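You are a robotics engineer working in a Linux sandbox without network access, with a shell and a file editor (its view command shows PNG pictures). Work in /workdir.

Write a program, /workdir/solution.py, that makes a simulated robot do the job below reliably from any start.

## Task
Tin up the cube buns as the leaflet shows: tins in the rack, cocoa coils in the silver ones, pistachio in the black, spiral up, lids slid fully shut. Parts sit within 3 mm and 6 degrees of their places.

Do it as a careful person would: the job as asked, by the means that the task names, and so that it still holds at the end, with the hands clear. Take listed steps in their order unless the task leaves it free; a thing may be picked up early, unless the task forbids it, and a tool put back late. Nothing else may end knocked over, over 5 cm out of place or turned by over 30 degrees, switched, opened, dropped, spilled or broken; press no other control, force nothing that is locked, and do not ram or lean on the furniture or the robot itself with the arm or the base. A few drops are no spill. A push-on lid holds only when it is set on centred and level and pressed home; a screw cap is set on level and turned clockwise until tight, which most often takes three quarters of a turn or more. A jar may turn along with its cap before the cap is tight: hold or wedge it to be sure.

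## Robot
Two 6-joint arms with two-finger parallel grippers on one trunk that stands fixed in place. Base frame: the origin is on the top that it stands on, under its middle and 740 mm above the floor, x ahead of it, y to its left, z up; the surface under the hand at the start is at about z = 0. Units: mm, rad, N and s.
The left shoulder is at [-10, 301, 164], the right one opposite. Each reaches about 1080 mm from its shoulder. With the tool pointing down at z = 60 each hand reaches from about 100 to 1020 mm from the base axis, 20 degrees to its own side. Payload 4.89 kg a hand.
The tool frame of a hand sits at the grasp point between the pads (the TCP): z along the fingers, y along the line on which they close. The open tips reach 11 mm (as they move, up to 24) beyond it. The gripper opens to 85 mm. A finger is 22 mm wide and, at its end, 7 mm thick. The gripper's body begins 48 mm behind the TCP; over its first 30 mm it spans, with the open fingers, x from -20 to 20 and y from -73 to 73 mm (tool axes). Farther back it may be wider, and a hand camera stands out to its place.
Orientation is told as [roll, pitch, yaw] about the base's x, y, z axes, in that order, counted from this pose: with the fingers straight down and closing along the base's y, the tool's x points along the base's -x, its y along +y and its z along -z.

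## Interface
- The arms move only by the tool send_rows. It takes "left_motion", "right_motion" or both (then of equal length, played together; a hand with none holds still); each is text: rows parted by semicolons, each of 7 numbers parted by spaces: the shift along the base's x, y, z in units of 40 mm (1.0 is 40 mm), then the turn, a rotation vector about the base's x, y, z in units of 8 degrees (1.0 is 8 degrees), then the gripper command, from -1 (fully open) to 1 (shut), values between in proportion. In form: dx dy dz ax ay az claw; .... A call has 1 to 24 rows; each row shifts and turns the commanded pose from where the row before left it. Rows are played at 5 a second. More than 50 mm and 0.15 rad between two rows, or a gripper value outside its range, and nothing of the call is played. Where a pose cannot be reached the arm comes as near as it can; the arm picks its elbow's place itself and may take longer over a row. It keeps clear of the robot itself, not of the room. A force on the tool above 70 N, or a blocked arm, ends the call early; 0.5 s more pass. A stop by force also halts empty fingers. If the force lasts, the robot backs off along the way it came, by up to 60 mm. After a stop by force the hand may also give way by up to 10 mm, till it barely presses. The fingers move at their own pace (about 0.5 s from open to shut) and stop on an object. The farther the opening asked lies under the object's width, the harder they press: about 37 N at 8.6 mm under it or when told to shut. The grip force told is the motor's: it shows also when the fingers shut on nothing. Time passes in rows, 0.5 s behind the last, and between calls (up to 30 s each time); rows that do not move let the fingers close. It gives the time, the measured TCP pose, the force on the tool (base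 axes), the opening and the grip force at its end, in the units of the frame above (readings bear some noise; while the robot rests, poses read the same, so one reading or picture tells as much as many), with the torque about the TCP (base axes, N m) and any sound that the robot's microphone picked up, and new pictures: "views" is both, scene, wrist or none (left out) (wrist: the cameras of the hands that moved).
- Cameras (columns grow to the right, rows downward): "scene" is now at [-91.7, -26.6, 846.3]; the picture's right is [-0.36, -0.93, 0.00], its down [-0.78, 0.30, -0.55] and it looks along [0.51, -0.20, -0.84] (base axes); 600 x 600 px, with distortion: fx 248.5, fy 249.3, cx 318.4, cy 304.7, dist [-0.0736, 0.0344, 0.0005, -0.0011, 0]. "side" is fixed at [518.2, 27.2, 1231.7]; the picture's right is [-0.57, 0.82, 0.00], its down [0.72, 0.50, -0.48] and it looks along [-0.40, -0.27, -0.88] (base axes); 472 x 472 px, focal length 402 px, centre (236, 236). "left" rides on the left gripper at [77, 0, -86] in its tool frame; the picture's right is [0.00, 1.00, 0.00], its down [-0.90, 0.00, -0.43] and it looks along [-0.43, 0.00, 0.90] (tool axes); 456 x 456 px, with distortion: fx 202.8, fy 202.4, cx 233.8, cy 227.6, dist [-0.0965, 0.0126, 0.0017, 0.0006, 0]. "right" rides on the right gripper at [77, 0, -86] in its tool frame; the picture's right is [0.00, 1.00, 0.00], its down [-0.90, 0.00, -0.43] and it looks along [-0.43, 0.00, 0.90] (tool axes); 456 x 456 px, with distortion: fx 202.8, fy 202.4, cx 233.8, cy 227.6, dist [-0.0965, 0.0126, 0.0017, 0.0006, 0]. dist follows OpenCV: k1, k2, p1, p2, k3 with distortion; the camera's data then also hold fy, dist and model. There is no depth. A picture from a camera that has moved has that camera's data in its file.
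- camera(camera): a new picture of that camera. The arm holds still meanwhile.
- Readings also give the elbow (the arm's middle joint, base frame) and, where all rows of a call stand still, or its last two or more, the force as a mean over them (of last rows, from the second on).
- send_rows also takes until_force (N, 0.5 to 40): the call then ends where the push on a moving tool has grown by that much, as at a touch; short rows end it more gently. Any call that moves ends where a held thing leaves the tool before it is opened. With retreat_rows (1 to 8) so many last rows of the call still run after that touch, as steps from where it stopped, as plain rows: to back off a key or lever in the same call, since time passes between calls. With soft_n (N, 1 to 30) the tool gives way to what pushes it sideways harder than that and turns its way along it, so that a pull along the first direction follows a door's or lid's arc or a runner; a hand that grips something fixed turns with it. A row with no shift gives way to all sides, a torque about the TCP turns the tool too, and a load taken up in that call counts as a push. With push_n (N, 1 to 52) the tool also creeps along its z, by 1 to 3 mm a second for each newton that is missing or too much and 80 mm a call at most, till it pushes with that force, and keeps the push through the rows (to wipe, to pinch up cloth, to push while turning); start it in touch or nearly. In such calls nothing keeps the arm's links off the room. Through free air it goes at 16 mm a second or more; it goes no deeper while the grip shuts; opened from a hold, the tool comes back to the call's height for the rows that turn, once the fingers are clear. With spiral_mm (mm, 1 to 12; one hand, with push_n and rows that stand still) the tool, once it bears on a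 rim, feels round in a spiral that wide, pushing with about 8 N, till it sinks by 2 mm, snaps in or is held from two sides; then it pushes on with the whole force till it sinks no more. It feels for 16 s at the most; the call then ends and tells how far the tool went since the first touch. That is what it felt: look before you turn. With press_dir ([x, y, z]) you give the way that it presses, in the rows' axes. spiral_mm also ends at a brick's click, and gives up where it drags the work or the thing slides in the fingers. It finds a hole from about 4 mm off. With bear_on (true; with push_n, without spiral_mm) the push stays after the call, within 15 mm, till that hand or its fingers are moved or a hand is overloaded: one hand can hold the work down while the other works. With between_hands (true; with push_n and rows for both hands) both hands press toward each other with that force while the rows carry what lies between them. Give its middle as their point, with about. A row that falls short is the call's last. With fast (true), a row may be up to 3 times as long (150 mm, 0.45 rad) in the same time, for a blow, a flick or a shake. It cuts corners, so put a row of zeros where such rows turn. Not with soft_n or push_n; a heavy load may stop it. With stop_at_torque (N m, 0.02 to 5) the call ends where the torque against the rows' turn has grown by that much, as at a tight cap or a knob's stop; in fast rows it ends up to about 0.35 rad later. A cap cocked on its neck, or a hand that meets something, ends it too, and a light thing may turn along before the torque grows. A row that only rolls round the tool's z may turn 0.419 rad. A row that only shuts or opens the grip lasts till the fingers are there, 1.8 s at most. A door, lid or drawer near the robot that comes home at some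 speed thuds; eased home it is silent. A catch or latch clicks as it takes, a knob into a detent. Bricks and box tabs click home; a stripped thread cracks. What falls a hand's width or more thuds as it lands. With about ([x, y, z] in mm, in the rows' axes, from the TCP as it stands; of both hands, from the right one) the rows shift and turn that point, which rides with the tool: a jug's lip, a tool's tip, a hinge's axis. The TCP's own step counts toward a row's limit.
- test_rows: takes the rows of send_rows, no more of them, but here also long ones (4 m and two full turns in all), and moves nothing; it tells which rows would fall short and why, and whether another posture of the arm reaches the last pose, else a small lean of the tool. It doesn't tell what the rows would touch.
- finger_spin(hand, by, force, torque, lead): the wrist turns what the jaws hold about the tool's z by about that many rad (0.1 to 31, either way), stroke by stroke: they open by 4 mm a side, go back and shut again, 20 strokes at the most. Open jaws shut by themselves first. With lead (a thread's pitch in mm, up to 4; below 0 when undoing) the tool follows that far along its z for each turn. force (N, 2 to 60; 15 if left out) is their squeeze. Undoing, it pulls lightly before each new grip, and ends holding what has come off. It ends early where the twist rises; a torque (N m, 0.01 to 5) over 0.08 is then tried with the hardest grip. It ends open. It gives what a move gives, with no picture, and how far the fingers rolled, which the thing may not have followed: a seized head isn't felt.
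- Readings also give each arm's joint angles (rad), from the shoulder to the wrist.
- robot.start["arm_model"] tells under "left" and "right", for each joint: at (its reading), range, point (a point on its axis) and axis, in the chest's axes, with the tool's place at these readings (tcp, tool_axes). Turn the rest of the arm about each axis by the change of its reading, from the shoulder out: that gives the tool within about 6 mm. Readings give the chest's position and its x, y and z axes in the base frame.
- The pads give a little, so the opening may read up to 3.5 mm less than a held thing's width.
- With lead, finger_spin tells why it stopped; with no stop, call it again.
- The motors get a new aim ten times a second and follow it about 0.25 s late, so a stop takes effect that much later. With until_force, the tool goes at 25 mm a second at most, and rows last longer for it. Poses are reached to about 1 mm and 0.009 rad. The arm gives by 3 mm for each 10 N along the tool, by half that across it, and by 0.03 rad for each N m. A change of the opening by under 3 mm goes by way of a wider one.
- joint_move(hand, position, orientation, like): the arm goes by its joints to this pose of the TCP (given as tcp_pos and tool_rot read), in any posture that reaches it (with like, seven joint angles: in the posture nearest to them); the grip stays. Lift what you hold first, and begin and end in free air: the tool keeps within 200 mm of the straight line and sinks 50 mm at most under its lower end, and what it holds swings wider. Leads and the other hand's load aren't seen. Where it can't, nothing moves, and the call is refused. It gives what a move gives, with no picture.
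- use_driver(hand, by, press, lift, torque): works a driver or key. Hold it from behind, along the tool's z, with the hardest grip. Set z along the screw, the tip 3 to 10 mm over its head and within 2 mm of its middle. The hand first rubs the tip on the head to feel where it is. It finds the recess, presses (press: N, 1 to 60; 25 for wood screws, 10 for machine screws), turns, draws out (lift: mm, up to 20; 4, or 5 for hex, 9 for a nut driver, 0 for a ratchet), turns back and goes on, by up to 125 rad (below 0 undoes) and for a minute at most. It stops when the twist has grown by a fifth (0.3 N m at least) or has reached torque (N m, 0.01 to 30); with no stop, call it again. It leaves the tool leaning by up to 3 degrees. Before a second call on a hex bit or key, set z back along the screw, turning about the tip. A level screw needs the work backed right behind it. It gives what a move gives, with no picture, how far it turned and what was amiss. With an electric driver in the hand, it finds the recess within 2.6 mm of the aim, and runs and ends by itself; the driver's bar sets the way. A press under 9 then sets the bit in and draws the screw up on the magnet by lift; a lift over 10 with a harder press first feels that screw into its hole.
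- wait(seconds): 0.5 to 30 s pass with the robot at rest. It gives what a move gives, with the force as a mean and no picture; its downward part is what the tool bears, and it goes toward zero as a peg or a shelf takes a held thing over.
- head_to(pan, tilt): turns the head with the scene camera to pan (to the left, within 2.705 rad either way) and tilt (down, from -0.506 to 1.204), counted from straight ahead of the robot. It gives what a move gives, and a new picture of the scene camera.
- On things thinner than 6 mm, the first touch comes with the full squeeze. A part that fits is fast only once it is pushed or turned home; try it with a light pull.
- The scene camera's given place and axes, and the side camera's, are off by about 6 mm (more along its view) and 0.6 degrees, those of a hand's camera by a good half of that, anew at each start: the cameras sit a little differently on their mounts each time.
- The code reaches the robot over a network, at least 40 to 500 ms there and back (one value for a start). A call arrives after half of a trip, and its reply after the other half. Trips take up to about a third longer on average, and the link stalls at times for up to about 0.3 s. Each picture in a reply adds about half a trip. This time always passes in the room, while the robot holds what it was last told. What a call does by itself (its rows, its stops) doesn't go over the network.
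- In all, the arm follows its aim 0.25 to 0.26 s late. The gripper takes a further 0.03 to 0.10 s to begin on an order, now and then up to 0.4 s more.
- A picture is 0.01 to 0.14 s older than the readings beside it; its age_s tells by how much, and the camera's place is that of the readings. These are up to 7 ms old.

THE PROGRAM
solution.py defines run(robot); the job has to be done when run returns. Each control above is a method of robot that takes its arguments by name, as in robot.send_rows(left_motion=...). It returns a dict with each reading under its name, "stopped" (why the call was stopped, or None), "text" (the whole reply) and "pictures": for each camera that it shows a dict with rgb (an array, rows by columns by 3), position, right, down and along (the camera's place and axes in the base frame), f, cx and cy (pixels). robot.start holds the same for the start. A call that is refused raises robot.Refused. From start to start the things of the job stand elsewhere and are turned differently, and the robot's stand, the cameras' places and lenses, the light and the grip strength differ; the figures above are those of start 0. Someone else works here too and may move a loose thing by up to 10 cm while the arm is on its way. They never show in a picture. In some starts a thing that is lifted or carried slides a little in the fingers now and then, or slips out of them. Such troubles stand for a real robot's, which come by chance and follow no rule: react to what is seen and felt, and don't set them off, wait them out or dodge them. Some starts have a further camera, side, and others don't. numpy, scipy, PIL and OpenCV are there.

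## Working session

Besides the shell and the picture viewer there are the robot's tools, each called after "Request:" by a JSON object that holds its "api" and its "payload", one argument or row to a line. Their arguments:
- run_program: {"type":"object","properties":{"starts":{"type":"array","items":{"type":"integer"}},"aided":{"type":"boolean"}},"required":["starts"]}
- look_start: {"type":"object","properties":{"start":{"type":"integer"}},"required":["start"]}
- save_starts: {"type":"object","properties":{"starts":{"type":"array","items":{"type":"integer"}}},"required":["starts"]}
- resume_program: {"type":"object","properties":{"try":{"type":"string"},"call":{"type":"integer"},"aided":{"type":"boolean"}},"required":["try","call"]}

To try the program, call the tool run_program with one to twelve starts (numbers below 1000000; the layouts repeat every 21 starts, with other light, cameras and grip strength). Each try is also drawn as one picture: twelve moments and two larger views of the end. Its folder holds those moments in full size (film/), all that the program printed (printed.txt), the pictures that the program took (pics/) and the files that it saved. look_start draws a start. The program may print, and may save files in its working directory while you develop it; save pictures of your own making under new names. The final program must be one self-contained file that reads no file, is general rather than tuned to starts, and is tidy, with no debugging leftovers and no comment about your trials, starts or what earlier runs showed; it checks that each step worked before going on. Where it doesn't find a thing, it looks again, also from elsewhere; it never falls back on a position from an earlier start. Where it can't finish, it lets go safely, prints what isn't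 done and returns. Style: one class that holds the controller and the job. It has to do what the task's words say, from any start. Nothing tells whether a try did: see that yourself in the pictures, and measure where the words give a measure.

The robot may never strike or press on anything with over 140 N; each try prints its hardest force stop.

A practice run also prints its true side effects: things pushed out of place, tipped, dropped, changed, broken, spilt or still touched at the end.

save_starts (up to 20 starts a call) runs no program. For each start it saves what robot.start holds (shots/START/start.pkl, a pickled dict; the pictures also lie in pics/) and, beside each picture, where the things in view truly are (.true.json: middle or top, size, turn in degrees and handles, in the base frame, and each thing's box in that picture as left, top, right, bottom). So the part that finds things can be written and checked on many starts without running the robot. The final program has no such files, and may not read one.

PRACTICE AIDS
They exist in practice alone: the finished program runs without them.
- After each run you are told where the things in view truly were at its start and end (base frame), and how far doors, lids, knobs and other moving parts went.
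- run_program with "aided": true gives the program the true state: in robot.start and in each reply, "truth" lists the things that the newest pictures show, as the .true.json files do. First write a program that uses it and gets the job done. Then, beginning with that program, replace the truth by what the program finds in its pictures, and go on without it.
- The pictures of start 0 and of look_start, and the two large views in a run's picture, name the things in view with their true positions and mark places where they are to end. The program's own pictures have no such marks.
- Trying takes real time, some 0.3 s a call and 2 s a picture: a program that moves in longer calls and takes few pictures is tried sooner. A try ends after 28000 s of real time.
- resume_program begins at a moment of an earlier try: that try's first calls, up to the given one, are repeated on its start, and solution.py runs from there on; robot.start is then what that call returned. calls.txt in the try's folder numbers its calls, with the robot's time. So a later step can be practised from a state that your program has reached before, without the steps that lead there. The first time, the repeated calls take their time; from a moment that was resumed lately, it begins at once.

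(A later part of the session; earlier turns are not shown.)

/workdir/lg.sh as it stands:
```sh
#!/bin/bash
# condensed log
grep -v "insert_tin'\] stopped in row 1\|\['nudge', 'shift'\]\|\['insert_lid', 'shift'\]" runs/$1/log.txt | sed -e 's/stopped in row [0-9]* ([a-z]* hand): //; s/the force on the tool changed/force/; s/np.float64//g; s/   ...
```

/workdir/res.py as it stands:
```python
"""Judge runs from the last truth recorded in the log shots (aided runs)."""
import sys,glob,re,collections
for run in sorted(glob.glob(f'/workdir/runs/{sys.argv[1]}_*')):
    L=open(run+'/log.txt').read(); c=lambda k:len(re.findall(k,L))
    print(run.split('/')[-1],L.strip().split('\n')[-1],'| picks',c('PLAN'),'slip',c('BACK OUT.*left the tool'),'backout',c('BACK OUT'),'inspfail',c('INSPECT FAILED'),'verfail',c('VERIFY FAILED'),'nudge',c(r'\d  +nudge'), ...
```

Request:
{"api": "run_program", "payload": {
  "starts": [171,172,173,174,175,176,177,178,179,180,181,182],
  "aided": true
}}

```text
start 171: the program ran to its end; ended at 918 s after 734 calls; force stops 0; side effects: none; picture: runs/032_start171/film.png
truly, at the start (base frame, mm): tin rack middle [259.0, 68.0, 15.0], turned -89.0 degrees; cube tin middle [114.0, 266.0, 28.0], turned 53.0 degrees; cocoa dough coil middle [131.0, 45.0, 14.0], turned -117.0 degrees; sliding lid middle [109.0, -49.0, 13.0], turned -175.0 degrees; cube tin middle [291.0, 438.0, 28.0], turned -46.0 degrees; pistachio dough coil middle [411.0, 158.0, 22.0], turned -156.0 degrees; sliding lid middle [198.0, -209.0, 13.0], turned -4.0 degrees; cube tin middle [465.0, 373.0, 28.0], turned -35.0 degrees; cocoa dough coil middle [116.0, 124.0, 14.0], turned -158.0 degrees; sliding lid middle [479.0, -260.0, 13.0], turned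 -77.0 degrees; cube tin middle [349.0, 320.0, 28.0], turned -121.0 degrees; pistachio dough coil middle [398.0, 35.0, 22.0], turned -173.0 degrees; sliding lid middle [340.0, -222.0, 13.0], turned 80.0 degrees; leaflet middle [585.0, 54.0, 133.0], turned -80.0 degrees; pastry board middle [376.0, 50.0, 4.0], turned -90.0 degrees
truly, at the end (base frame, mm): tin rack middle [265.0, 68.0, 15.0], turned -89.0 degrees; cube tin middle [276.0, 24.0, 31.0], turned 91.0 degrees; cocoa dough coil middle [277.0, 25.0, 21.0], turned -115.0 degrees; sliding lid middle [275.0, 201.0, 67.0], turned -90.0 degrees; cube tin middle [276.0, -63.0, 31.0], turned -89.0 degrees; pistachio dough coil middle [276.0, -63.0, 21.0], turned -170.0 degrees; sliding lid middle [278.0, -63.0, 67.0], turned -89.0 degrees; cube tin middle [274.0, 201.0, 31.0], turned 91.0 degrees; cocoa dough coil middle [275.0, 200.0, 21.0], turned 172.0 degrees; sliding lid middle [276.0, 111.0, 67.0], turned -89.0 degrees; cube tin middle [275.0, 112.0, 31.0], turned -89.0 degrees; pistachio dough coil middle [275.0, 112.0, 21.0], turned -141.0 degrees; sliding lid middle [277.0, 24.0, 67.0], turned -89.0 degrees; docker handle middle [264.0, 576.0, 12.0], turned -87.0 degrees; pastry board middle [376.0, 50.0, 4.0], turned -90.0 degrees; drying board middle [406.0, 565.0, 10.0], turned -90.0 degrees
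Trouble with a coil: the fingers did not close on the part
Trouble with a coil: the held thing left the tool
Trouble with a lid: the lid does not slide on
Trouble with a lid: the lid does not slide on
All four buns are tinned up.

start 172: the program ran to its end; ended at 546 s after 482 calls; force stops 0; side effects: none; picture: runs/032_start172/film.png
truly, at the start (base frame, mm): tin rack middle [252.0, -50.0, 15.0], turned -90.0 degrees; cube tin middle [261.0, 196.0, 28.0], turned -82.0 degrees; cocoa dough coil middle [349.0, -166.0, 22.0], turned -68.0 degrees; sliding lid middle [70.0, -152.0, 13.0], turned 158.0 degrees; cube tin middle [170.0, 313.0, 28.0], turned -105.0 degrees; pistachio dough coil middle [426.0, 65.0, 22.0], turned -15.0 degrees; sliding lid middle [235.0, -362.0, 13.0], turned -45.0 degrees; cube tin middle [306.0, 324.0, 28.0], turned 3.0 degrees; cocoa dough coil middle [167.0, 222.0, 14.0], turned -76.0 degrees; sliding lid middle [386.0, -530.0, 13.0], turned 5.0 degrees; cube tin middle [427.0, 231.0, 28.0], turned -78.0 degrees; pistachio dough coil middle [116.0, -22.0, 14.0], turned -113.0 degrees; sliding lid middle [386.0, -270.0, 13.0], turned 161.0 degrees; pastry board middle [389.0, -37.0, 4.0], turned -94.0 degrees; leaflet middle [620.0, -140.0, 133.0], turned -89.0 degrees
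truly, at the end (base frame, mm): tin rack middle [252.0, -50.0, 15.0], turned -90.0 degrees; cube tin middle [262.0, 83.0, 31.0], turned -90.0 degrees; cocoa dough coil middle [262.0, 82.0, 21.0], turned -7.0 degrees; sliding lid middle [263.0, -4.0, 67.0], turned -90.0 degrees; cube tin middle [262.0, -182.0, 31.0], turned -90.0 degrees; pistachio dough coil middle [262.0, -5.0, 21.0], turned 15.0 degrees; sliding lid middle [262.0, -183.0, 67.0], turned -90.0 degrees; cube tin middle [262.0, -93.0, 31.0], turned 90.0 degrees; cocoa dough coil middle [262.0, -93.0, 21.0], turned -77.0 degrees; sliding lid middle [263.0, -93.0, 67.0], turned -90.0 degrees; cube tin middle [262.0, -5.0, 31.0], turned -90.0 degrees; pistachio dough coil middle [263.0, -183.0, 21.0], turned -179.0 degrees; sliding lid middle [263.0, 83.0, 67.0], turned -90.0 degrees; pastry board middle [389.0, -37.0, 4.0], turned -94.0 degrees; leaflet middle [620.0, -140.0, 133.0], turned -89.0 degrees
Trouble with a lid: the fingers did not close on the part
All four buns are tinned up.

start 173: the program ran to its end; ended at 564 s after 500 calls; force stops 0; side effects: none; picture: runs/032_start173/film.png
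truly, at the start (base frame, mm): tin rack middle [252.0, -50.0, 15.0], turned -90.0 degrees; cube tin middle [245.0, 206.0, 28.0], turned -75.0 degrees; cocoa dough coil middle [154.0, -88.0, 14.0], turned 162.0 degrees; sliding lid middle [256.0, -340.0, 13.0], turned -92.0 degrees; cube tin middle [242.0, 315.0, 28.0], turned -95.0 degrees; pistachio dough coil middle [428.0, -197.0, 19.0], turned 145.0 degrees; sliding lid middle [44.0, -284.0, 13.0], turned -158.0 degrees; cube tin middle [73.0, 268.0, 28.0], turned 20.0 degrees; cocoa dough coil middle [78.0, -165.0, 14.0], turned 41.0 degrees; sliding lid middle [423.0, -402.0, 13.0], turned -4.0 degrees; cube tin middle [347.0, 187.0, 28.0], turned 176.0 degrees; pistachio dough coil middle [395.0, 31.0, 22.0], turned -55.0 degrees; sliding lid middle [360.0, -302.0, 13.0], turned -71.0 degrees; leaflet middle [588.0, 56.0, 133.0], turned -87.0 degrees; pastry board middle [405.0, -39.0, 4.0], turned -84.0 degrees; brownie pack middle [146.0, -785.0, 9.0], turned -4.0 degrees
truly, at the end (base frame, mm): tin rack middle [252.0, -50.0, 15.0], turned -90.0 degrees; cube tin middle [262.0, 82.0, 31.0], turned -90.0 degrees; cocoa dough coil middle [262.0, 81.0, 21.0], turned -169.0 degrees; sliding lid middle [263.0, -8.0, 67.0], turned -90.0 degrees; cube tin middle [262.0, -183.0, 31.0], turned -90.0 degrees; pistachio dough coil middle [262.0, -7.0, 21.0], turned -145.0 degrees; sliding lid middle [263.0, -183.0, 67.0], turned -90.0 degrees; cube tin middle [262.0, -95.0, 31.0], turned 90.0 degrees; cocoa dough coil middle [262.0, -95.0, 21.0], turned 44.0 degrees; sliding lid middle [263.0, -95.0, 67.0], turned -90.0 degrees; cube tin middle [262.0, -7.0, 31.0], turned -90.0 degrees; pistachio dough coil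 middle [263.0, -183.0, 21.0], turned -21.0 degrees; sliding lid middle [263.0, 81.0, 67.0], turned -90.0 degrees; pastry board middle [405.0, -39.0, 4.0], turned -84.0 degrees
All four buns are tinned up.

start 174: the program ran to its end; ended at 628 s after 502 calls; force stops 0; side effects: none; picture: runs/032_start174/film.png
truly, at the start (base frame, mm): tin rack middle [248.0, -154.0, 15.0], turned -89.0 degrees; cube tin middle [225.0, 108.0, 28.0], turned 65.0 degrees; cocoa dough coil middle [194.0, -496.0, 14.0], turned -74.0 degrees; sliding lid middle [300.0, -414.0, 13.0], turned 121.0 degrees; cube tin middle [92.0, 240.0, 28.0], turned 167.0 degrees; pistachio dough coil middle [73.0, -268.0, 14.0], turned -123.0 degrees; sliding lid middle [223.0, -621.0, 13.0], turned -35.0 degrees; cube tin middle [422.0, 68.0, 28.0], turned 8.0 degrees; cocoa dough coil middle [440.0, -235.0, 22.0], turned 165.0 degrees; sliding lid middle [343.0, -576.0, 13.0], turned -149.0 degrees; cube tin middle [417.0, 205.0, 28.0], turned -53.0 degrees; pistachio dough coil middle [464.0, -309.0, 22.0], turned 30.0 degrees; sliding lid middle [408.0, -458.0, 13.0], turned -125.0 degrees; leaflet middle [630.0, -192.0, 133.0], turned -89.0 degrees; pastry board middle [415.0, -196.0, 4.0], turned -73.0 degrees; brownie pack middle [146.0, -885.0, 9.0], turned -4.0 degrees
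truly, at the end (base frame, mm): tin rack middle [248.0, -154.0, 15.0], turned -89.0 degrees; cube tin middle [257.0, -22.0, 31.0], turned 91.0 degrees; cocoa dough coil middle [258.0, -199.0, 21.0], turned 16.0 degrees; sliding lid middle [258.0, -22.0, 67.0], turned -89.0 degrees; cube tin middle [260.0, -286.0, 31.0], turned -89.0 degrees; pistachio dough coil middle [260.0, -286.0, 21.0], turned -153.0 degrees; sliding lid middle [261.0, -286.0, 67.0], turned -89.0 degrees; cube tin middle [259.0, -199.0, 31.0], turned 91.0 degrees; cocoa dough coil middle [258.0, -22.0, 21.0], turned -128.0 degrees; sliding lid middle [260.0, -200.0, 67.0], turned -89.0 degrees; cube tin middle [258.0, -109.0, 31.0], turned -89.0 degrees; pistachio dough coil middle [259.0, -109.0, 21.0], turned 150.0 degrees; sliding lid middle [259.0, -109.0, 67.0], turned -89.0 degrees; pastry board middle [415.0, -196.0, 4.0], turned -73.0 degrees; leaflet middle [630.0, -192.0, 133.0], turned -89.0 degrees
Trouble with a lid: the fingers did not close on the part
Trouble with a lid: the held thing left the tool
All four buns are tinned up.

start 175: the program ran to its end; ended at 552 s after 440 calls; force stops 0; side effects: none; picture: runs/032_start175/film.png
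truly, at the start (base frame, mm): tin rack middle [252.0, 50.0, 15.0], turned -90.0 degrees; cube tin middle [92.0, 287.0, 28.0], turned 50.0 degrees; cocoa dough coil middle [438.0, -148.0, 14.0], turned -147.0 degrees; sliding lid middle [129.0, -200.0, 13.0], turned 140.0 degrees; cube tin middle [361.0, 410.0, 28.0], turned -42.0 degrees; pistachio dough coil middle [444.0, 106.0, 14.0], turned -28.0 degrees; sliding lid middle [172.0, -335.0, 13.0], turned -160.0 degrees; cube tin middle [190.0, 396.0, 28.0], turned -30.0 degrees; cocoa dough coil middle [344.0, -51.0, 22.0], turned 37.0 degrees; sliding lid middle [468.0, -392.0, 13.0], turned -122.0 degrees; cube tin middle [448.0, 282.0, 28.0], turned 176.0 degrees; pistachio dough coil middle [143.0, -83.0, 14.0], turned -130.0 degrees; sliding lid middle [289.0, -232.0, 13.0], turned 131.0 degrees; leaflet middle [610.0, 63.0, 133.0], turned -86.0 degrees; pastry board middle [376.0, 50.0, 4.0], turned -90.0 degrees
truly, at the end (base frame, mm): tin rack middle [252.0, 50.0, 15.0], turned -90.0 degrees; cube tin middle [262.0, 7.0, 31.0], turned 90.0 degrees; cocoa dough coil middle [262.0, 184.0, 21.0], turned -115.0 degrees; sliding lid middle [263.0, 8.0, 67.0], turned -90.0 degrees; cube tin middle [262.0, -81.0, 31.0], turned -90.0 degrees; pistachio dough coil middle [262.0, 96.0, 21.0], turned 5.0 degrees; sliding lid middle [263.0, -81.0, 67.0], turned -90.0 degrees; cube tin middle [262.0, 183.0, 31.0], turned -90.0 degrees; cocoa dough coil middle [261.0, 6.0, 21.0], turned 91.0 degrees; sliding lid middle [263.0, 96.0, 67.0], turned -90.0 degrees; cube tin middle [262.0, 95.0, 31.0], turned -90.0 degrees; pistachio dough coil middle [262.0, -82.0, 21.0], turned -157.0 degrees; sliding lid middle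 [263.0, 184.0, 67.0], turned -90.0 degrees; pastry board middle [376.0, 50.0, 4.0], turned -90.0 degrees; leaflet middle [610.0, 63.0, 133.0], turned -86.0 degrees
All four buns are tinned up.

start 176: the program ran to its end; ended at 1677 s after 1200 calls; force stops 0; side effects: none; picture: runs/032_start176/film.png
truly, at the start (base frame, mm): tin rack middle [231.0, -373.0, 15.0], turned -85.0 degrees; cube tin middle [91.0, -229.0, 28.0], turned 9.0 degrees; cocoa dough coil middle [344.0, -104.0, 14.0], turned -132.0 degrees; sliding lid middle [145.0, -643.0, 13.0], turned 128.0 degrees; cube tin middle [120.0, 47.0, 28.0], turned -46.0 degrees; pistachio dough coil middle [420.0, -554.0, 14.0], turned 107.0 degrees; sliding lid middle [468.0, -660.0, 13.0], turned -103.0 degrees; cube tin middle [463.0, 10.0, 28.0], turned -119.0 degrees; cocoa dough coil middle [357.0, -284.0, 22.0], turned -47.0 degrees; sliding lid middle [350.0, -718.0, 13.0], turned 150.0 degrees; cube tin middle [200.0, -90.0, 28.0], turned 59.0 degrees; pistachio dough coil middle [426.0, -433.0, 19.0], turned 72.0 degrees; sliding lid middle [332.0, -610.0, 13.0], turned -176.0 degrees; leaflet middle [580.0, -280.0, 133.0], turned -89.0 degrees; brownie pack middle [146.0, -1085.0, 9.0], turned -4.0 degrees; drying board middle [406.0, 165.0, 10.0], turned -90.0 degrees
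truly, at the end (base frame, mm): tin rack middle [235.0, -372.0, 15.0], turned -86.0 degrees; cube tin middle [247.0, -416.0, 31.0], turned -86.0 degrees; cocoa dough coil middle [236.0, -241.0, 21.0], turned -101.0 degrees; sliding lid middle [248.0, -417.0, 67.0], turned -87.0 degrees; cube tin middle [253.0, -503.0, 31.0], turned -87.0 degrees; sliding lid middle [237.0, -241.0, 67.0], turned -86.0 degrees; cube tin middle [237.0, -241.0, 31.0], turned -86.0 degrees; sliding lid middle [243.0, -328.0, 67.0], turned -87.0 degrees; cube tin middle [242.0, -328.0, 31.0], turned 93.0 degrees; pistachio dough coil middle [253.0, -502.0, 21.0], turned -41.0 degrees; sliding lid middle [253.0, -502.0, 67.0], turned -87.0 degrees; pastry board middle [384.0, -333.0, 4.0], turned -94.0 degrees; leaflet middle [580.0, -280.0, 133.0], turned -89.0 degrees
Trouble with a tin: stopped in row 2 (right hand): the force on the tool changed by as much as was asked; the commanded pose now lies on the row's line, as far along as the tool got
Trouble with a tin: the held thing left the tool
Trouble with a lid: the lid does not slide on
Trouble with a lid: the lid does not slide on
Trouble with a lid: the held thing left the tool
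Trouble with a lid: stopped in row 3 (right hand): the force on the tool changed by as much as was asked; the commanded pose now lies on the row's line, as far along as the tool got
Trouble with a lid: the fingers did not close on the part
Trouble with a lid: the fingers did not close on the part
Trouble with a lid: the fingers did not close on the part
Trouble with a lid: the fingers did not close on the part
Trouble with a lid: the held thing left the tool
All four buns are tinned up.

start 177: the program ran to its end; ended at 722 s after 566 calls; force stops 0; side effects: none; picture: runs/032_start177/film.png
truly, at the start (base frame, mm): tin rack middle [270.0, 14.0, 15.0], turned -90.0 degrees; cube tin middle [251.0, 328.0, 28.0], turned -25.0 degrees; cocoa dough coil middle [392.0, 128.0, 22.0], turned 134.0 degrees; sliding lid middle [200.0, -249.0, 13.0], turned 176.0 degrees; cube tin middle [140.0, 238.0, 28.0], turned 173.0 degrees; pistachio dough coil middle [104.0, 71.0, 14.0], turned -20.0 degrees; sliding lid middle [246.0, -350.0, 13.0], turned -118.0 degrees; cube tin middle [357.0, 404.0, 28.0], turned 12.0 degrees; cocoa dough coil middle [534.0, 403.0, 14.0], turned -101.0 degrees; sliding lid middle [408.0, -340.0, 13.0], turned 143.0 degrees; cube tin middle [423.0, 306.0, 28.0], turned 66.0 degrees; pistachio dough coil middle [90.0, -35.0, 14.0], turned 42.0 degrees; sliding lid middle [414.0, -148.0, 13.0], turned -43.0 degrees; leaflet middle [608.0, 139.0, 133.0], turned -87.0 degrees; pastry board middle [396.0, 77.0, 4.0], turned -90.0 degrees; brownie pack middle [146.0, -685.0, 9.0], turned -4.0 degrees
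truly, at the end (base frame, mm): tin rack middle [272.0, 14.0, 15.0], turned -89.0 degrees; cube tin middle [282.0, -30.0, 31.0], turned -89.0 degrees; sliding lid middle [283.0, -30.0, 67.0], turned -89.0 degrees; cube tin middle [283.0, -118.0, 31.0], turned -89.0 degrees; pistachio dough coil middle [282.0, 59.0, 21.0], turned 41.0 degrees; sliding lid middle [282.0, 58.0, 67.0], turned -89.0 degrees; cube tin middle [280.0, 146.0, 31.0], turned 91.0 degrees; sliding lid middle [282.0, 146.0, 67.0], turned -89.0 degrees; cube tin middle [281.0, 59.0, 31.0], turned 91.0 degrees; pistachio dough coil middle [283.0, -119.0, 21.0], turned -54.0 degrees; sliding lid middle [284.0, -119.0, 67.0], turned -89.0 degrees; pastry board middle [396.0, 77.0, 4.0], turned -90.0 degrees; leaflet middle [608.0, 139.0, 133.0], turned -87.0 degrees
Trouble with a coil: the held thing left the tool
Trouble with a lid: the lid does not slide on
All four buns are tinned up.

start 178: the program ran to its end; ended at 614 s after 496 calls; force stops 0; side effects: none; picture: runs/032_start178/film.png
truly, at the start (base frame, mm): tin rack middle [129.0, 8.0, 15.0], turned -88.0 degrees; cube tin middle [386.0, 369.0, 28.0], turned 93.0 degrees; cocoa dough coil middle [409.0, 183.0, 22.0], turned 142.0 degrees; sliding lid middle [263.0, -107.0, 13.0], turned 113.0 degrees; cube tin middle [217.0, 249.0, 28.0], turned 166.0 degrees; pistachio dough coil middle [415.0, -114.0, 14.0], turned 137.0 degrees; sliding lid middle [174.0, -332.0, 13.0], turned 109.0 degrees; cube tin middle [406.0, 468.0, 28.0], turned -164.0 degrees; cocoa dough coil middle [455.0, 84.0, 22.0], turned 129.0 degrees; sliding lid middle [317.0, -220.0, 13.0], turned 165.0 degrees; cube tin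 middle [216.0, 338.0, 28.0], turned -98.0 degrees; pistachio dough coil middle [237.0, 166.0, 14.0], turned -6.0 degrees; sliding lid middle [260.0, 53.0, 13.0], turned 37.0 degrees; leaflet middle [609.0, 62.0, 133.0], turned -90.0 degrees; pastry board middle [416.0, 151.0, 4.0], turned -84.0 degrees
truly, at the end (base frame, mm): tin rack middle [130.0, 9.0, 15.0], turned -88.0 degrees; cube tin middle [135.0, 140.0, 31.0], turned 92.0 degrees; cocoa dough coil middle [134.0, 141.0, 21.0], turned 140.0 degrees; sliding lid middle [136.0, 140.0, 67.0], turned -88.0 degrees; cube tin middle [144.0, -123.0, 31.0], turned -88.0 degrees; pistachio dough coil middle [144.0, -123.0, 21.0], turned 163.0 degrees; sliding lid middle [142.0, -33.0, 67.0], turned -88.0 degrees; cube tin middle [141.0, -34.0, 31.0], turned -88.0 degrees; cocoa dough coil middle [142.0, -35.0, 21.0], turned -135.0 degrees; sliding lid middle [145.0, -123.0, 67.0], turned -88.0 degrees; cube tin middle [138.0, 52.0, 31.0], turned -88.0 degrees; pistachio dough coil middle [137.0, 51.0, 21.0], turned -2.0 degrees; sliding lid middle [139.0, 52.0, 67.0], turned -88.0 degrees; pastry board middle [416.0, 151.0, 4.0], turned -84.0 degrees
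All four buns are tinned up.

start 179: the program ran to its end; ended at 676 s after 544 calls; force stops 0; side effects: none; picture: runs/032_start179/film.png
truly, at the start (base frame, mm): tin rack middle [255.0, 50.0, 15.0], turned -89.0 degrees; cube tin middle [72.0, 287.0, 28.0], turned -112.0 degrees; cocoa dough coil middle [349.0, -304.0, 14.0], turned 97.0 degrees; sliding lid middle [186.0, -359.0, 13.0], turned 125.0 degrees; cube tin middle [184.0, 477.0, 28.0], turned 125.0 degrees; pistachio dough coil middle [422.0, 106.0, 22.0], turned -42.0 degrees; sliding lid middle [114.0, -97.0, 13.0], turned 136.0 degrees; cube tin middle [330.0, 332.0, 28.0], turned -27.0 degrees; cocoa dough coil middle [108.0, 38.0, 14.0], turned 104.0 degrees; sliding lid middle [59.0, -204.0, 13.0], turned 22.0 degrees; cube tin middle [139.0, 165.0, 28.0], turned -26.0 degrees; pistachio dough coil middle [438.0, -150.0, 14.0], turned 74.0 degrees; sliding lid middle [254.0, -210.0, 13.0], turned -101.0 degrees; leaflet middle [610.0, 6.0, 133.0], turned -86.0 degrees; pastry board middle [398.0, 62.0, 4.0], turned -96.0 degrees
truly, at the end (base frame, mm): tin rack middle [256.0, 50.0, 15.0], turned -90.0 degrees; cube tin middle [266.0, 5.0, 31.0], turned -90.0 degrees; cocoa dough coil middle [266.0, 5.0, 21.0], turned 97.0 degrees; sliding lid middle [267.0, 181.0, 67.0], turned -90.0 degrees; cube tin middle [266.0, -82.0, 31.0], turned 90.0 degrees; pistachio dough coil middle [266.0, 93.0, 21.0], turned -66.0 degrees; sliding lid middle [267.0, 93.0, 67.0], turned -90.0 degrees; cube tin middle [266.0, 181.0, 31.0], turned 90.0 degrees; sliding lid middle [267.0, 5.0, 67.0], turned -90.0 degrees; cube tin middle [266.0, 93.0, 31.0], turned -90.0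 degrees; pistachio dough coil middle [266.0, -81.0, 21.0], turned -9.0 degrees; sliding lid middle [268.0, -83.0, 67.0], turned -90.0 degrees; pastry board middle [398.0, 62.0, 4.0], turned -96.0 degrees; leaflet middle [610.0, 6.0, 133.0], turned -86.0 degrees
Trouble with a coil: the fingers did not close on the part
Trouble with a lid: the lid does not slide on
All four buns are tinned up.

start 180: the program ran to its end; ended at 601 s after 456 calls; force stops 0; side effects: none; picture: runs/032_start180/film.png
truly, at the start (base frame, mm): tin rack middle [248.0, -138.0, 15.0], turned -90.0 degrees; cube tin middle [242.0, 118.0, 28.0], turned 14.0 degrees; cocoa dough coil middle [375.0, -159.0, 22.0], turned 71.0 degrees; sliding lid middle [254.0, -554.0, 13.0], turned 12.0 degrees; cube tin middle [487.0, 122.0, 28.0], turned 8.0 degrees; pistachio dough coil middle [261.0, -446.0, 14.0], turned 79.0 degrees; sliding lid middle [33.0, -258.0, 13.0], turned 1.0 degrees; cube tin middle [181.0, 220.0, 28.0], turned -60.0 degrees; cocoa dough coil middle [392.0, -337.0, 22.0], turned -105.0 degrees; sliding lid middle [137.0, -257.0, 13.0], turned 8.0 degrees; cube tin middle [377.0, 122.0, 28.0], turned -84.0 degrees; pistachio dough coil middle [426.0, 25.0, 14.0], turned -107.0 degrees; sliding lid middle [91.0, -154.0, 13.0], turned 127.0 degrees; leaflet middle [603.0, -182.0, 133.0], turned -82.0 degrees; pastry board middle [391.0, -231.0, 4.0], turned -83.0 degrees
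truly, at the end (base frame, mm): tin rack middle [249.0, -138.0, 15.0], turned -90.0 degrees; cube tin middle [258.0, -7.0, 31.0], turned 90.0 degrees; cocoa dough coil middle [259.0, -182.0, 21.0], turned 100.0 degrees; sliding lid middle [260.0, -94.0, 67.0], turned -90.0 degrees; cube tin middle [259.0, -94.0, 31.0], turned 90.0 degrees; pistachio dough coil middle [259.0, -271.0, 21.0], turned 139.0 degrees; sliding lid middle [260.0, -270.0, 67.0], turned -91.0 degrees; cube tin middle [259.0, -182.0, 31.0], turned -90.0 degrees; cocoa dough coil middle [258.0, -8.0, 21.0], turned -39.0 degrees; sliding lid middle [260.0, -182.0, 67.0], turned -90.0 degrees; cube tin middle [259.0, -270.0, 31.0], turned -90.0 degrees; pistachio dough coil middle [258.0, -94.0, 21.0], turned -77.0 degrees; sliding lid middle [259.0, -7.0, 67.0], turned -90.0 degrees; pastry board middle [391.0, -231.0, 4.0], turned -83.0 degrees; leaflet middle [603.0, -182.0, 133.0], turned -82.0 degrees
Trouble with a lid: the fingers did not close on the part
All four buns are tinned up.

start 181: the program ran to its end; ended at 729 s after 562 calls; force stops 0; side effects: none; picture: runs/032_start181/film.png
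truly, at the start (base frame, mm): tin rack middle [252.0, 50.0, 15.0], turned -90.0 degrees; cube tin middle [101.0, 96.0, 28.0], turned -80.0 degrees; cocoa dough coil middle [371.0, -13.0, 22.0], turned -67.0 degrees; sliding lid middle [142.0, -206.0, 13.0], turned -28.0 degrees; cube tin middle [139.0, 223.0, 28.0], turned -105.0 degrees; pistachio dough coil middle [404.0, -161.0, 18.0], turned 59.0 degrees; sliding lid middle [439.0, -283.0, 13.0], turned -17.0 degrees; cube tin middle [468.0, 416.0, 28.0], turned -2.0 degrees; cocoa dough coil middle [421.0, 239.0, 14.0], turned -38.0 degrees; sliding lid middle [256.0, -420.0, 13.0], turned 167.0 degrees; cube tin middle [247.0, 376.0, 28.0], turned -143.0 degrees; pistachio dough coil middle [413.0, 333.0, 14.0], turned 96.0 degrees; sliding lid middle [257.0, -221.0, 13.0], turned -24.0 degrees; leaflet middle [588.0, 122.0, 133.0], turned -90.0 degrees; pastry board middle [407.0, 5.0, 4.0], turned -81.0 degrees
truly, at the end (base frame, mm): tin rack middle [253.0, 50.0, 15.0], turned -90.0 degrees; cube tin middle [264.0, 182.0, 31.0], turned -90.0 degrees; cocoa dough coil middle [264.0, 183.0, 21.0], turned -92.0 degrees; sliding lid middle [265.0, 95.0, 67.0], turned -90.0 degrees; cube tin middle [263.0, 94.0, 31.0], turned -90.0 degrees; pistachio dough coil middle [265.0, 95.0, 21.0], turned 63.0 degrees; sliding lid middle [263.0, -81.0, 67.0], turned -90.0 degrees; cube tin middle [263.0, 7.0, 31.0], turned -90.0 degrees; cocoa dough coil middle [263.0, 7.0, 21.0], turned -93.0 degrees; sliding lid middle [265.0, 182.0, 67.0], turned -90.0 degrees; cube tin middle [262.0, -81.0, 31.0], turned -90.0 degrees; pistachio dough coil middle [262.0, -81.0, 21.0], turned 38.0 degrees; sliding lid middle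 [264.0, 8.0, 67.0], turned -90.0 degrees; pastry board middle [407.0, 5.0, 4.0], turned -81.0 degrees; leaflet middle [588.0, 122.0, 133.0], turned -90.0 degrees
Trouble with a lid: the held thing left the tool
Trouble with a lid: the lid does not slide on
Trouble with a lid: the part has slipped
All four buns are tinned up.

start 182: the program ran to its end; ended at 597 s after 470 calls; force stops 0; side effects: none; picture: runs/032_start182/film.png
truly, at the start (base frame, mm): tin rack middle [212.0, -91.0, 15.0], turned -90.0 degrees; cube tin middle [40.0, 99.0, 28.0], turned -160.0 degrees; cocoa dough coil middle [162.0, 199.0, 14.0], turned 150.0 degrees; sliding lid middle [334.0, -329.0, 13.0], turned 112.0 degrees; cube tin middle [66.0, 273.0, 28.0], turned -125.0 degrees; pistachio dough coil middle [-1.0, -245.0, 14.0], turned -125.0 degrees; sliding lid middle [216.0, -390.0, 13.0], turned -91.0 degrees; cube tin middle [369.0, 269.0, 28.0], turned -153.0 degrees; cocoa dough coil middle [306.0, 34.0, 22.0], turned -23.0 degrees; sliding lid middle [97.0, -189.0, 13.0], turned 154.0 degrees; cube tin middle [94.0, -75.0, 28.0], turned 85.0 degrees; pistachio dough coil middle [400.0, -94.0, 14.0], turned -16.0 degrees; sliding lid middle [325.0, -510.0, 13.0], turned -98.0 degrees; leaflet middle [542.0, -159.0, 133.0], turned -90.0 degrees; pastry board middle [326.0, -100.0, 4.0], turned -90.0 degrees
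truly, at the end (base frame, mm): tin rack middle [212.0, -91.0, 15.0], turned -90.0 degrees; cube tin middle [221.0, -135.0, 31.0], turned -90.0 degrees; cocoa dough coil middle [223.0, -135.0, 21.0], turned 148.0 degrees; sliding lid middle [223.0, -46.0, 67.0], turned -90.0 degrees; cube tin middle [221.0, -223.0, 31.0], turned 90.0 degrees; pistachio dough coil middle [221.0, -225.0, 21.0], turned -154.0 degrees; sliding lid middle [222.0, -223.0, 67.0], turned -90.0 degrees; cube tin middle [222.0, 41.0, 31.0], turned -90.0 degrees; cocoa dough coil middle [222.0, 41.0, 21.0], turned 22.0 degrees; sliding lid middle [223.0, 41.0, 67.0], turned -90.0 degrees; cube tin middle [222.0, -46.0, 31.0], turned 90.0 degrees; pistachio dough coil middle [222.0, -47.0, 21.0], turned 51.0 degrees; sliding lid middle [222.0, -135.0, 67.0], turned -90.0 degrees; pastry board middle [326.0, -100.0, 4.0], turned -90.0 degrees; leaflet middle [542.0, -159.0, 133.0], turned -90.0 degrees
All four buns are tinned up.
```

```bash
cd /workdir && python res.py 032; ./lg.sh 032_start176 185 | grep -v "content\|nudge" | sed -n '/PLAN lid/,$p' | head -120
```

```text
032_start171 918 #149 END cpu 167 | picks 21 slip 1 backout 4 inspfail 1 verfail 0 nudge 2 askew 0 jam 5 pour 0 noplan 0 err 0 | All four buns are tinned up.
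032_start172 546 #96 END cpu 69 | picks 13 slip 0 backout 1 inspfail 0 verfail 0 nudge 1 askew 0 jam 0 pour 0 noplan 0 err 0 | All four buns are tinned up.
032_start173 564 #96 END cpu 64 | picks 12 slip 0 backout 0 inspfail 0 verfail 0 nudge 4 askew 0 jam 0 pour 0 noplan 0 err 0 | All four buns are tinned up.
032_start174 628 #102 END cpu 85 | picks 14 slip 1 backout 2 inspfail 0 verfail 0 nudge 1 askew 0 jam 0 pour 0 noplan 0 err 0 | All four buns are tinned up.
032_start175 552 #90 END cpu 61 | picks 12 slip 0 backout 0 inspfail 0 verfail 0 nudge 1 askew 0 jam 0 pour 0 noplan 0 err 0 | All four buns are tinned up.
032_start176 1676 #235 END cpu 654 | picks 32 slip 3 backout 11 inspfail 2 verfail 1 nudge 3 askew 0 jam 4 pour 0 noplan 1 err 0 | All four buns are tinned up.
032_start177 722 #108 END cpu 73 | picks 14 slip 1 backout 2 inspfail 0 verfail 0 nudge 3 askew 0 jam 2 pour 0 noplan 0 err 0 | All four buns are tinned up.
032_start178 614 #97 END cpu 83 | picks 13 slip 0 backout 0 inspfail 0 verfail 0 nudge 1 askew 0 jam 1 pour 0 noplan 0 err 0 | All four buns are tinned up.
032_start179 676 #107 END cpu 98 | picks 14 slip 0 backout 2 inspfail 0 verfail 0 nudge 2 askew 0 jam 3 pour 0 noplan 0 err 0 | All four buns are tinned up.
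032_start180 601 #96 END cpu 84 | picks 13 slip 0 backout 1 inspfail 0 verfail 0 nudge 1 askew 0 jam 0 pour 0 noplan 0 err 0 | All four buns are tinned up.
032_start181 728 #111 END cpu 84 | picks 15 slip 1 backout 3 inspfail 0 verfail 0 nudge 1 askew 0 jam 2 pour 0 noplan 0 err 0 | All four buns are tinned up.
032_start182 597 #92 END cpu 60 | picks 12 slip 0 backout 0 inspfail 0 verfail 0 nudge 2 askew 0 jam 0 pour 0 noplan 0 err 0 | All four buns are tinned up.
465 #81 PLAN lid (350.6,-719.0,0.0 y150 t0) -> 0 right lean 15/15 w 3 cost 29 
471 #83 inspect 1.05 1.04 (350.8,-718.1,1.8 y150 t0) [0.2 1. 1.8] ERR[ 0.8 -0.1 1.5] tilt0
490 #84 hold q0.91 [-1.2 0. 5.4] [0.2 0.1 0. ] w 2.8 rack q0.87 [ 0. -0.] ERR[-0.1 0.7 2.3] tilt1 tin ERR[0.8 0.7 0. ] tilt0
500 #84 stop ['insert_lid', '<genexpr>'] force [ 166.9 -241.7 94.1] F [-0.5 -0.4 2.7] w 3.2 []
503 #85 hold q0.94 [-1.3 0.2 3.4] [ 0.2 -3.7 -0.2] w 3.0 rack q0.84 [0. 0.] ERR[-0.6 0.3 2.7] tilt1 tin ERR[0.8 0.7 0. ] tilt0
509 #85 stop ['insert_lid', '<genexpr>'] force [ 162.3 -240. 95.2] F [-0.1 0.1 1.5] w 3.1 []
512 #85 BACK OUT holding True the lid does not slide on
526 #85 stop ['back_out', 'put_down'] force [ 369.7 -694.3 46.1] F [-0.7 -0.2 0.7] w 2.8 []
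530 #85 SEEK lid [ 370.6 -692.3 95.2]
539 #89 discover lid ['(351.3,-717.8,0.0 y150 t0) sNone q0.98 l0.7 ERR[ 0.3 0.2 -0.3] tilt0'] 
539 #89 truth [([468.0, -660.0, 13.0], 0), ([351.0, -718.0, 13.0], 0), ([332.0, -610.0, 13.0], 0)]
539 #89 PLAN lid (145.5,-642.7,0.0 y129 t0) -> 0 right lean 30/30 w 3 cost 32 
549 #91 inspect 1.03 0.98 (146.0,-643.0,0.0 y129 t0) [ 0.5 -0.3 0. ] ERR[ 1. -0. -0.3] tilt0
568 #92 hold q0.88 [0.1 0.3 0.3] [0.1 0. 0. ] w 2.8 rack q0.79 [0. 0.] ERR[-0.8 1.2 1.8] tilt3 tin ERR[1.4 0.3 0. ] tilt0
575 #92 stop ['insert_lid', '<genexpr>'] force [ 165.5 -236.2 92.1] F [-0.7 -0.4 2. ] w 3.2 []
578 #93 hold q0.82 [ 0.4 0.2 -0. ] [0.2 0.1 0.1] w 2.7 rack q0.77 [-0. 0.] ERR[-0.6 0.8 1.9] tilt3 tin ERR[-0.6 0.3 0. ] tilt0
586 #93 stop ['insert_lid', '<genexpr>'] force [ 166.8 -237.3 92.7] F [0.5 0.3 0.5] w 2.7 []
590 #93 BACK OUT holding True the lid does not slide on
604 #93 stop ['back_out', 'put_down'] force [ 173.5 -630.2 38.4] F [ 0.1 1. -0.3] w 2.7 []
607 #93 SEEK lid [ 174.1 -630.3 89.9]
615 #97 discover lid ['(145.5,-642.4,0.0 y129 t0) sNone q1.02 l0.8 ERR[ 0.5 -0.4 -0.3] tilt0'] 
615 #97 truth [([145.0, -642.0, 13.0], 0), ([351.0, -718.0, 13.0], 0), ([332.0, -610.0, 13.0], 0)]
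615 #97 PLAN lid (468.3,-660.4,0.0 y-104 t0) -> 0 right lean 15/15 w 3 cost 34 
626 #99 inspect 1.06 1.01 (468.1,-659.3,1.5 y-103 t0) [-0.2 1.1 1.5] ERR[0.1 0.7 1.2] tilt0
642 #100 hold q1.03 [0. 0.5 0.1] [0. 0.2 0.1] w 2.8 rack q0.63 [ 0.4 -1.4] ERR[ 0.6 -0. 1.4] tilt0 tin ERR[0.7 0. 0. ] tilt0
651 #100 stop ['carry_out', 'insert_lid'] force [ 207.6 -239.5 91.6] F [-0.3 1.1 -0.6] w 3.0 []
656 #102 verify lid True q1.01 [ 0.6 0.9 51. ] [0. 0. 0.2] rack q0.85 [0. 0.4] ERR[ 0.9 -0.1 -0.3] tilt0
656 #102 PLAN lid (332.9,-610.2,0.0 y-176 t0) -> 3 right lean 30/30 w 70 cost 94 
664 #104 inspect 1.12 1.04 (332.9,-610.5,0.0 y-176 t0) [-0. -0.4 0. ] ERR[ 0.9 -0.5 -0.3] tilt0
678 #105 hold q1.06 [ 1.2 0.3 -1.5] [ 0. 0.1 -0. ] w 69.7 rack q0.73 [1.7 1.6] ERR[1.6 0.2 1.2] tilt0 tin ERR[2.1 1. 0. ] tilt0
695 #107 verify lid True q0.99 [-0.1 0.2 51. ] [ 0. 0. -0.2] rack q0.86 [-1.3 -0.1] ERR[ 0.6 0.1 -0.3] tilt0
695 #107 PLAN lid (145.5,-642.4,0.0 y129 t0) -> 1 right lean 30/30 w 70 cost 97 
702 #109 inspect 1.12 1.09 (144.8,-642.8,1.5 y129 t0) [-0.6 -0.4 1.5] ERR[-0.2 -0.8 1.2] tilt0
719 #110 hold q1.04 [-1.6 0.2 0.2] [ 0.1 0. -0.1] w 69.2 rack q0.77 [ 1.7 -0.8] ERR[1.5 0.8 1.9] tilt0 tin ERR[ 1.9 -0.1 0. ] tilt0
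735 #112 VERIFY FAILED lid True q0.94 [ 0.1 -0. 52.7] [ 0.5 -0.4 -0.5] rack q0.76 [-1.7 -0.2] ERR[0.1 0.7 1.4] tilt0
735 #112 PLAN lid (242.2,-328.4,55.7 y-87 t1) -> 1 right lean 30/30 w 70 cost 124 
739 #114 inspect 0.94 0.79 (243.3,-328.4,55.9 y-86 t0) [1.2 0. 0.2] ERR[1.3 0.6 1.6] tilt0
748 #114 BACK OUT holding False the held thing left the tool
752 #114 SEEK lid [ 188.1 -332.2 78.3]
762 #118 discover lid [] 
762 #118 discover lid [] 
762 #118 discover lid ['(202.5,-331.0,30.1 y-86 t59) sNone q0.89 l-0.6 ERR[-0.3 0.1 0.7] tilt59'] 
762 #118 truth [([192.0, -332.0, 36.0], 59), ([238.0, -241.0, 67.0], 0), ([253.0, -502.0, 67.0], 0)]
762 #118 PLAN lid (202.5,-331.0,30.1 y-86 t59) -> (340.1,-102.6,15.6 y64 t29) right lean 16/46 w 70 cost 209 
799 #119 inspect 1.18 1.18 (203.9,-330.9,32.4 y-86 t58) [1.4 0.1 2.3] ERR[1.1 0.4 3. ] tilt59
804 #119 stop ['grasp', 'settle'] force [ 209.3 -329.9 67.2] F [0.3 0.2 2.1] w 85.2 []
804 #119 BACK OUT holding False force by as much as was asked; the commanded pose now lies on the row's line, as far along as the tool got
806 #119 SEEK lid [ 208.7 -329.7 67.6]
819 #123 discover lid [] 
819 #123 discover lid [] 
819 #123 discover lid [] 
865 #130 discover lid ['(410.2,179.3,2.8 y-90 t9) sNone q0.69 l0.0 ERR[171.2 420.5 -51.7] tilt0'] 
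865 #130 truth [([192.0, -332.0, 36.0], 59), ([237.0, -241.0, 67.0], 0), ([253.0, -502.0, 67.0], 0)]
865 #130 PLAN lid (351.3,-717.8,0.0 y150 t0) -> 1 right lean 45/45 w 70 cost 109 
885 #132 inspect 1.08 1.06 (350.8,-718.5,0.0 y150 t0) [-0.5 -0.7 0. ] ERR[-0.2 -0.5 -0.3] tilt0
902 #133 hold q1.15 [ 0.6 0.6 -1. ] [-0. 0. -0.] w 69.7 rack q0.62 [2. 0.6] ERR[1.4 0.3 0.8] tilt0 tin ERR[ 2.4 -0.3 0. ] tilt0
918 #135 verify lid True q1.14 [-1.1 1.5 51. ] [ 0. 0. -0.5] rack q0.75 [-1.5 -0.9] ERR[ 0.4 0. -0.3] tilt0
918 #135 PLAN lid (410.2,179.3,2.8 y-90 t9) -> 2 right lean 36/45 w 70 cost 111 
924 #137 INSPECT FAILED 0.65 0.45 (408.2,178.1,12.0 y-91 t14) [-2. -1.2 9.2] ERR[168.3 418.3 -42.6] tilt0
924 #137 SEEK lid [403.4 178. 15. ]
935 #141 discover lid ['(416.4,199.3,30.7 y-80 t166) sNone q0.68 l0.0 ERR[176.4 440.1 -48.7] tilt0'] 
935 #141 truth []
935 #141 PLAN lid (416.4,199.3,30.7 y-80 t166) -> (257.6,39.8,27.8 y-29 t61) right lean 46/59 w 70 cost 124 
955 #143 inspect 0.67 0.65 (417.9,199.4,29.7 y-124 t170) [ 1.5 0. -0.9] ERR[178.8 441. -49.8] tilt0
963 #143 BACK OUT holding False the fingers did not close on the part
966 #143 SEEK lid [415.1 198.6 30.6]
976 #147 discover lid [] 
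976 #147 discover lid ['(413.7,188.3,38.5 y78 t178) sNone q0.77 l0.0 ERR[176.8 429.7 -41.2] tilt0'] 
976 #147 truth []
976 #147 PLAN lid (413.7,188.3,38.5 y78 t178) -> (203.3,-89.3,30.7 y124 t75) right lean 37/68 w 70 cost 157 
1014 #149 inspect 0.86 0.80 (414.2,188.0,39.7 y-43 t178) [ 0.5 -0.3 1.2] ERR[177.6 429.2 -40. ] tilt0
1023 #149 BACK OUT holding False the fingers did not close on the part
1025 #149 SEEK lid [424.5 188.8 43.2]
1034 #153 discover lid [] 
1034 #153 discover lid ['(416.5,178.0,45.9 y-77 t161) sNone q0.63 l0.0 ERR[183.7 419.6 -33.1] tilt0'] 
1034 #153 truth []
1034 #153 PLAN lid (416.5,178.0,45.9 y-77 t161) -> (202.9,-87.7,33.5 y-30 t94) right lean 49/56 w 70 cost 155 
1073 #155 INSPECT FAILED 0.43 0.43 (419.7,174.4,45.0 y-75 t160) [ 3.2 -3.6 -0.9] ERR[187. 416.1 -33.9] tilt0
1073 #155 SEEK lid [424.8 174.8 42.6]
1083 #159 discover lid [] 
1083 #159 discover lid [] 
1083 #159 discover lid [] 
1133 #166 discover lid [] 
1173 #173 discover lid ['(425.1,156.7,14.9 y67 t163) sNone q0.63 l0.0 ERR[184.5 398.4 -64.3] tilt0'] 
1173 #173 truth []
1173 #173 PLAN lid (425.1,156.7,14.9 y67 t163) -> (256.1,34.2,27.5 y60 t59) left lean 44/61 w 70 cost 168 
1192 #175 inspect 0.63 0.52 (413.1,159.5,33.3 y164 t170) [-12. 2.8 18.5] ERR[174.3 399.3 -46.2] tilt0
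1192 #175 PLAN lid (413.1,159.5,33.3 y164 t170) -> (256.3,33.3,30.0 y34 t67) left lean 45/60 w 70 cost 139 
1207 #177 inspect 0.75 0.66 (407.6,164.6,41.7 y-117 t176) [-5.5 5.1 8.4] ERR[170.3 404.7 -37.9] tilt0
1207 #177 PLAN lid (407.6,164.6,41.7 y-117 t176) -> (256.6,32.8,31.0 y32 t74) left lean 52/53 w 70 cost 138 
1225 #179 inspect 0.86 0.87 (403.7,165.1,40.3 y-150 t176) [-3.8 0.5 -1.4] ERR[167.6 405.6 -39.3] tilt0
1225 #179 PLAN lid (403.7,165.1,40.3 y-150 t176) -> (257.5,31.0,31.2 y-148 t79) left lean 49/56 w 70 cost 140 
1242 #181 inspect 0.81 0.82 (403.9,164.6,41.5 y-136 t176) [ 0.2 -0.5 1.2] ERR[167.7 405.2 -38.1] tilt0
1248 #181 stop ['grasp', 'settle'] force [402.1 165. 49.3] F [ 1.2 -0.4 1.4] w 85.3 []
1250 #181 BACK OUT holding False the fingers did not close on the part
1252 #181 SEEK lid [401.8 165.7 53. ]
1262 #185 discover lid [] 
1262 #185 discover lid [] 
1262 #185 discover lid [] 
1311 #192 discover lid ['(427.1,150.3,12.9 y88 t164) sNone q0.64 l0.0 ERR[186.5 391.3 -66.3] tilt0'] 
1311 #192 truth []
1311 #192 PLAN lid (427.1,150.3,12.9 y88 t164) -> (256.3,35.0,27.0 y91 t59) left lean 36/69 w 70 cost 130 
1331 #194 inspect 0.61 0.48 (419.2,150.9,21.7 y146 t168) [-7.9 0.6 8.8] ERR[179.9 390.7 -57.8] tilt0
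1331 #194 PLAN lid (419.2,150.9,21.7 y146 t168) -> (256.8,34.3,29.4 y63 t65) left lean 43/63 w 70 cost 178 
1344 #196 inspect 0.67 0.60 (417.2,152.6,25.9 y155 t168) [-2. 1.8 4.2] ERR[178. 392.3 -53.6] tilt0
1350 #196 stop ['grasp', 'settle'] force [420.3 151.5 33. ] F [ 0.3 -0.8 1.5] w 84.9 []
1354 #196 BACK OUT holding False the fingers did not close on the part
1356 #196 SEEK lid [419.9 152.4 37.7]
1366 #200 discover lid [] 
1366 #200 discover lid [] 
1366 #200 discover lid [] 
1415 #207 discover lid [] 
1454 #214 discover lid [] 
1454 #214 truth []
1454 #214 NO PLAN lid
1454 #214 SEEK lid [ 232.8 -374.9 12. ]
1476 #218 discover lid [] 
1476 #218 discover lid [] 
1476 #218 discover lid ['(198.7,-331.5,24.4 y-86 t44) sNone q0.68 l-0.7 ERR[ 0.9 -0.1 1.5] tilt47'] 
1476 #218 truth [([189.0, -332.0, 32.0], 47), ([237.0, -241.0, 67.0], 0), ([243.0, -327.0, 67.0], 0), ([253.0, -502.0, 67.0], 0)]
```

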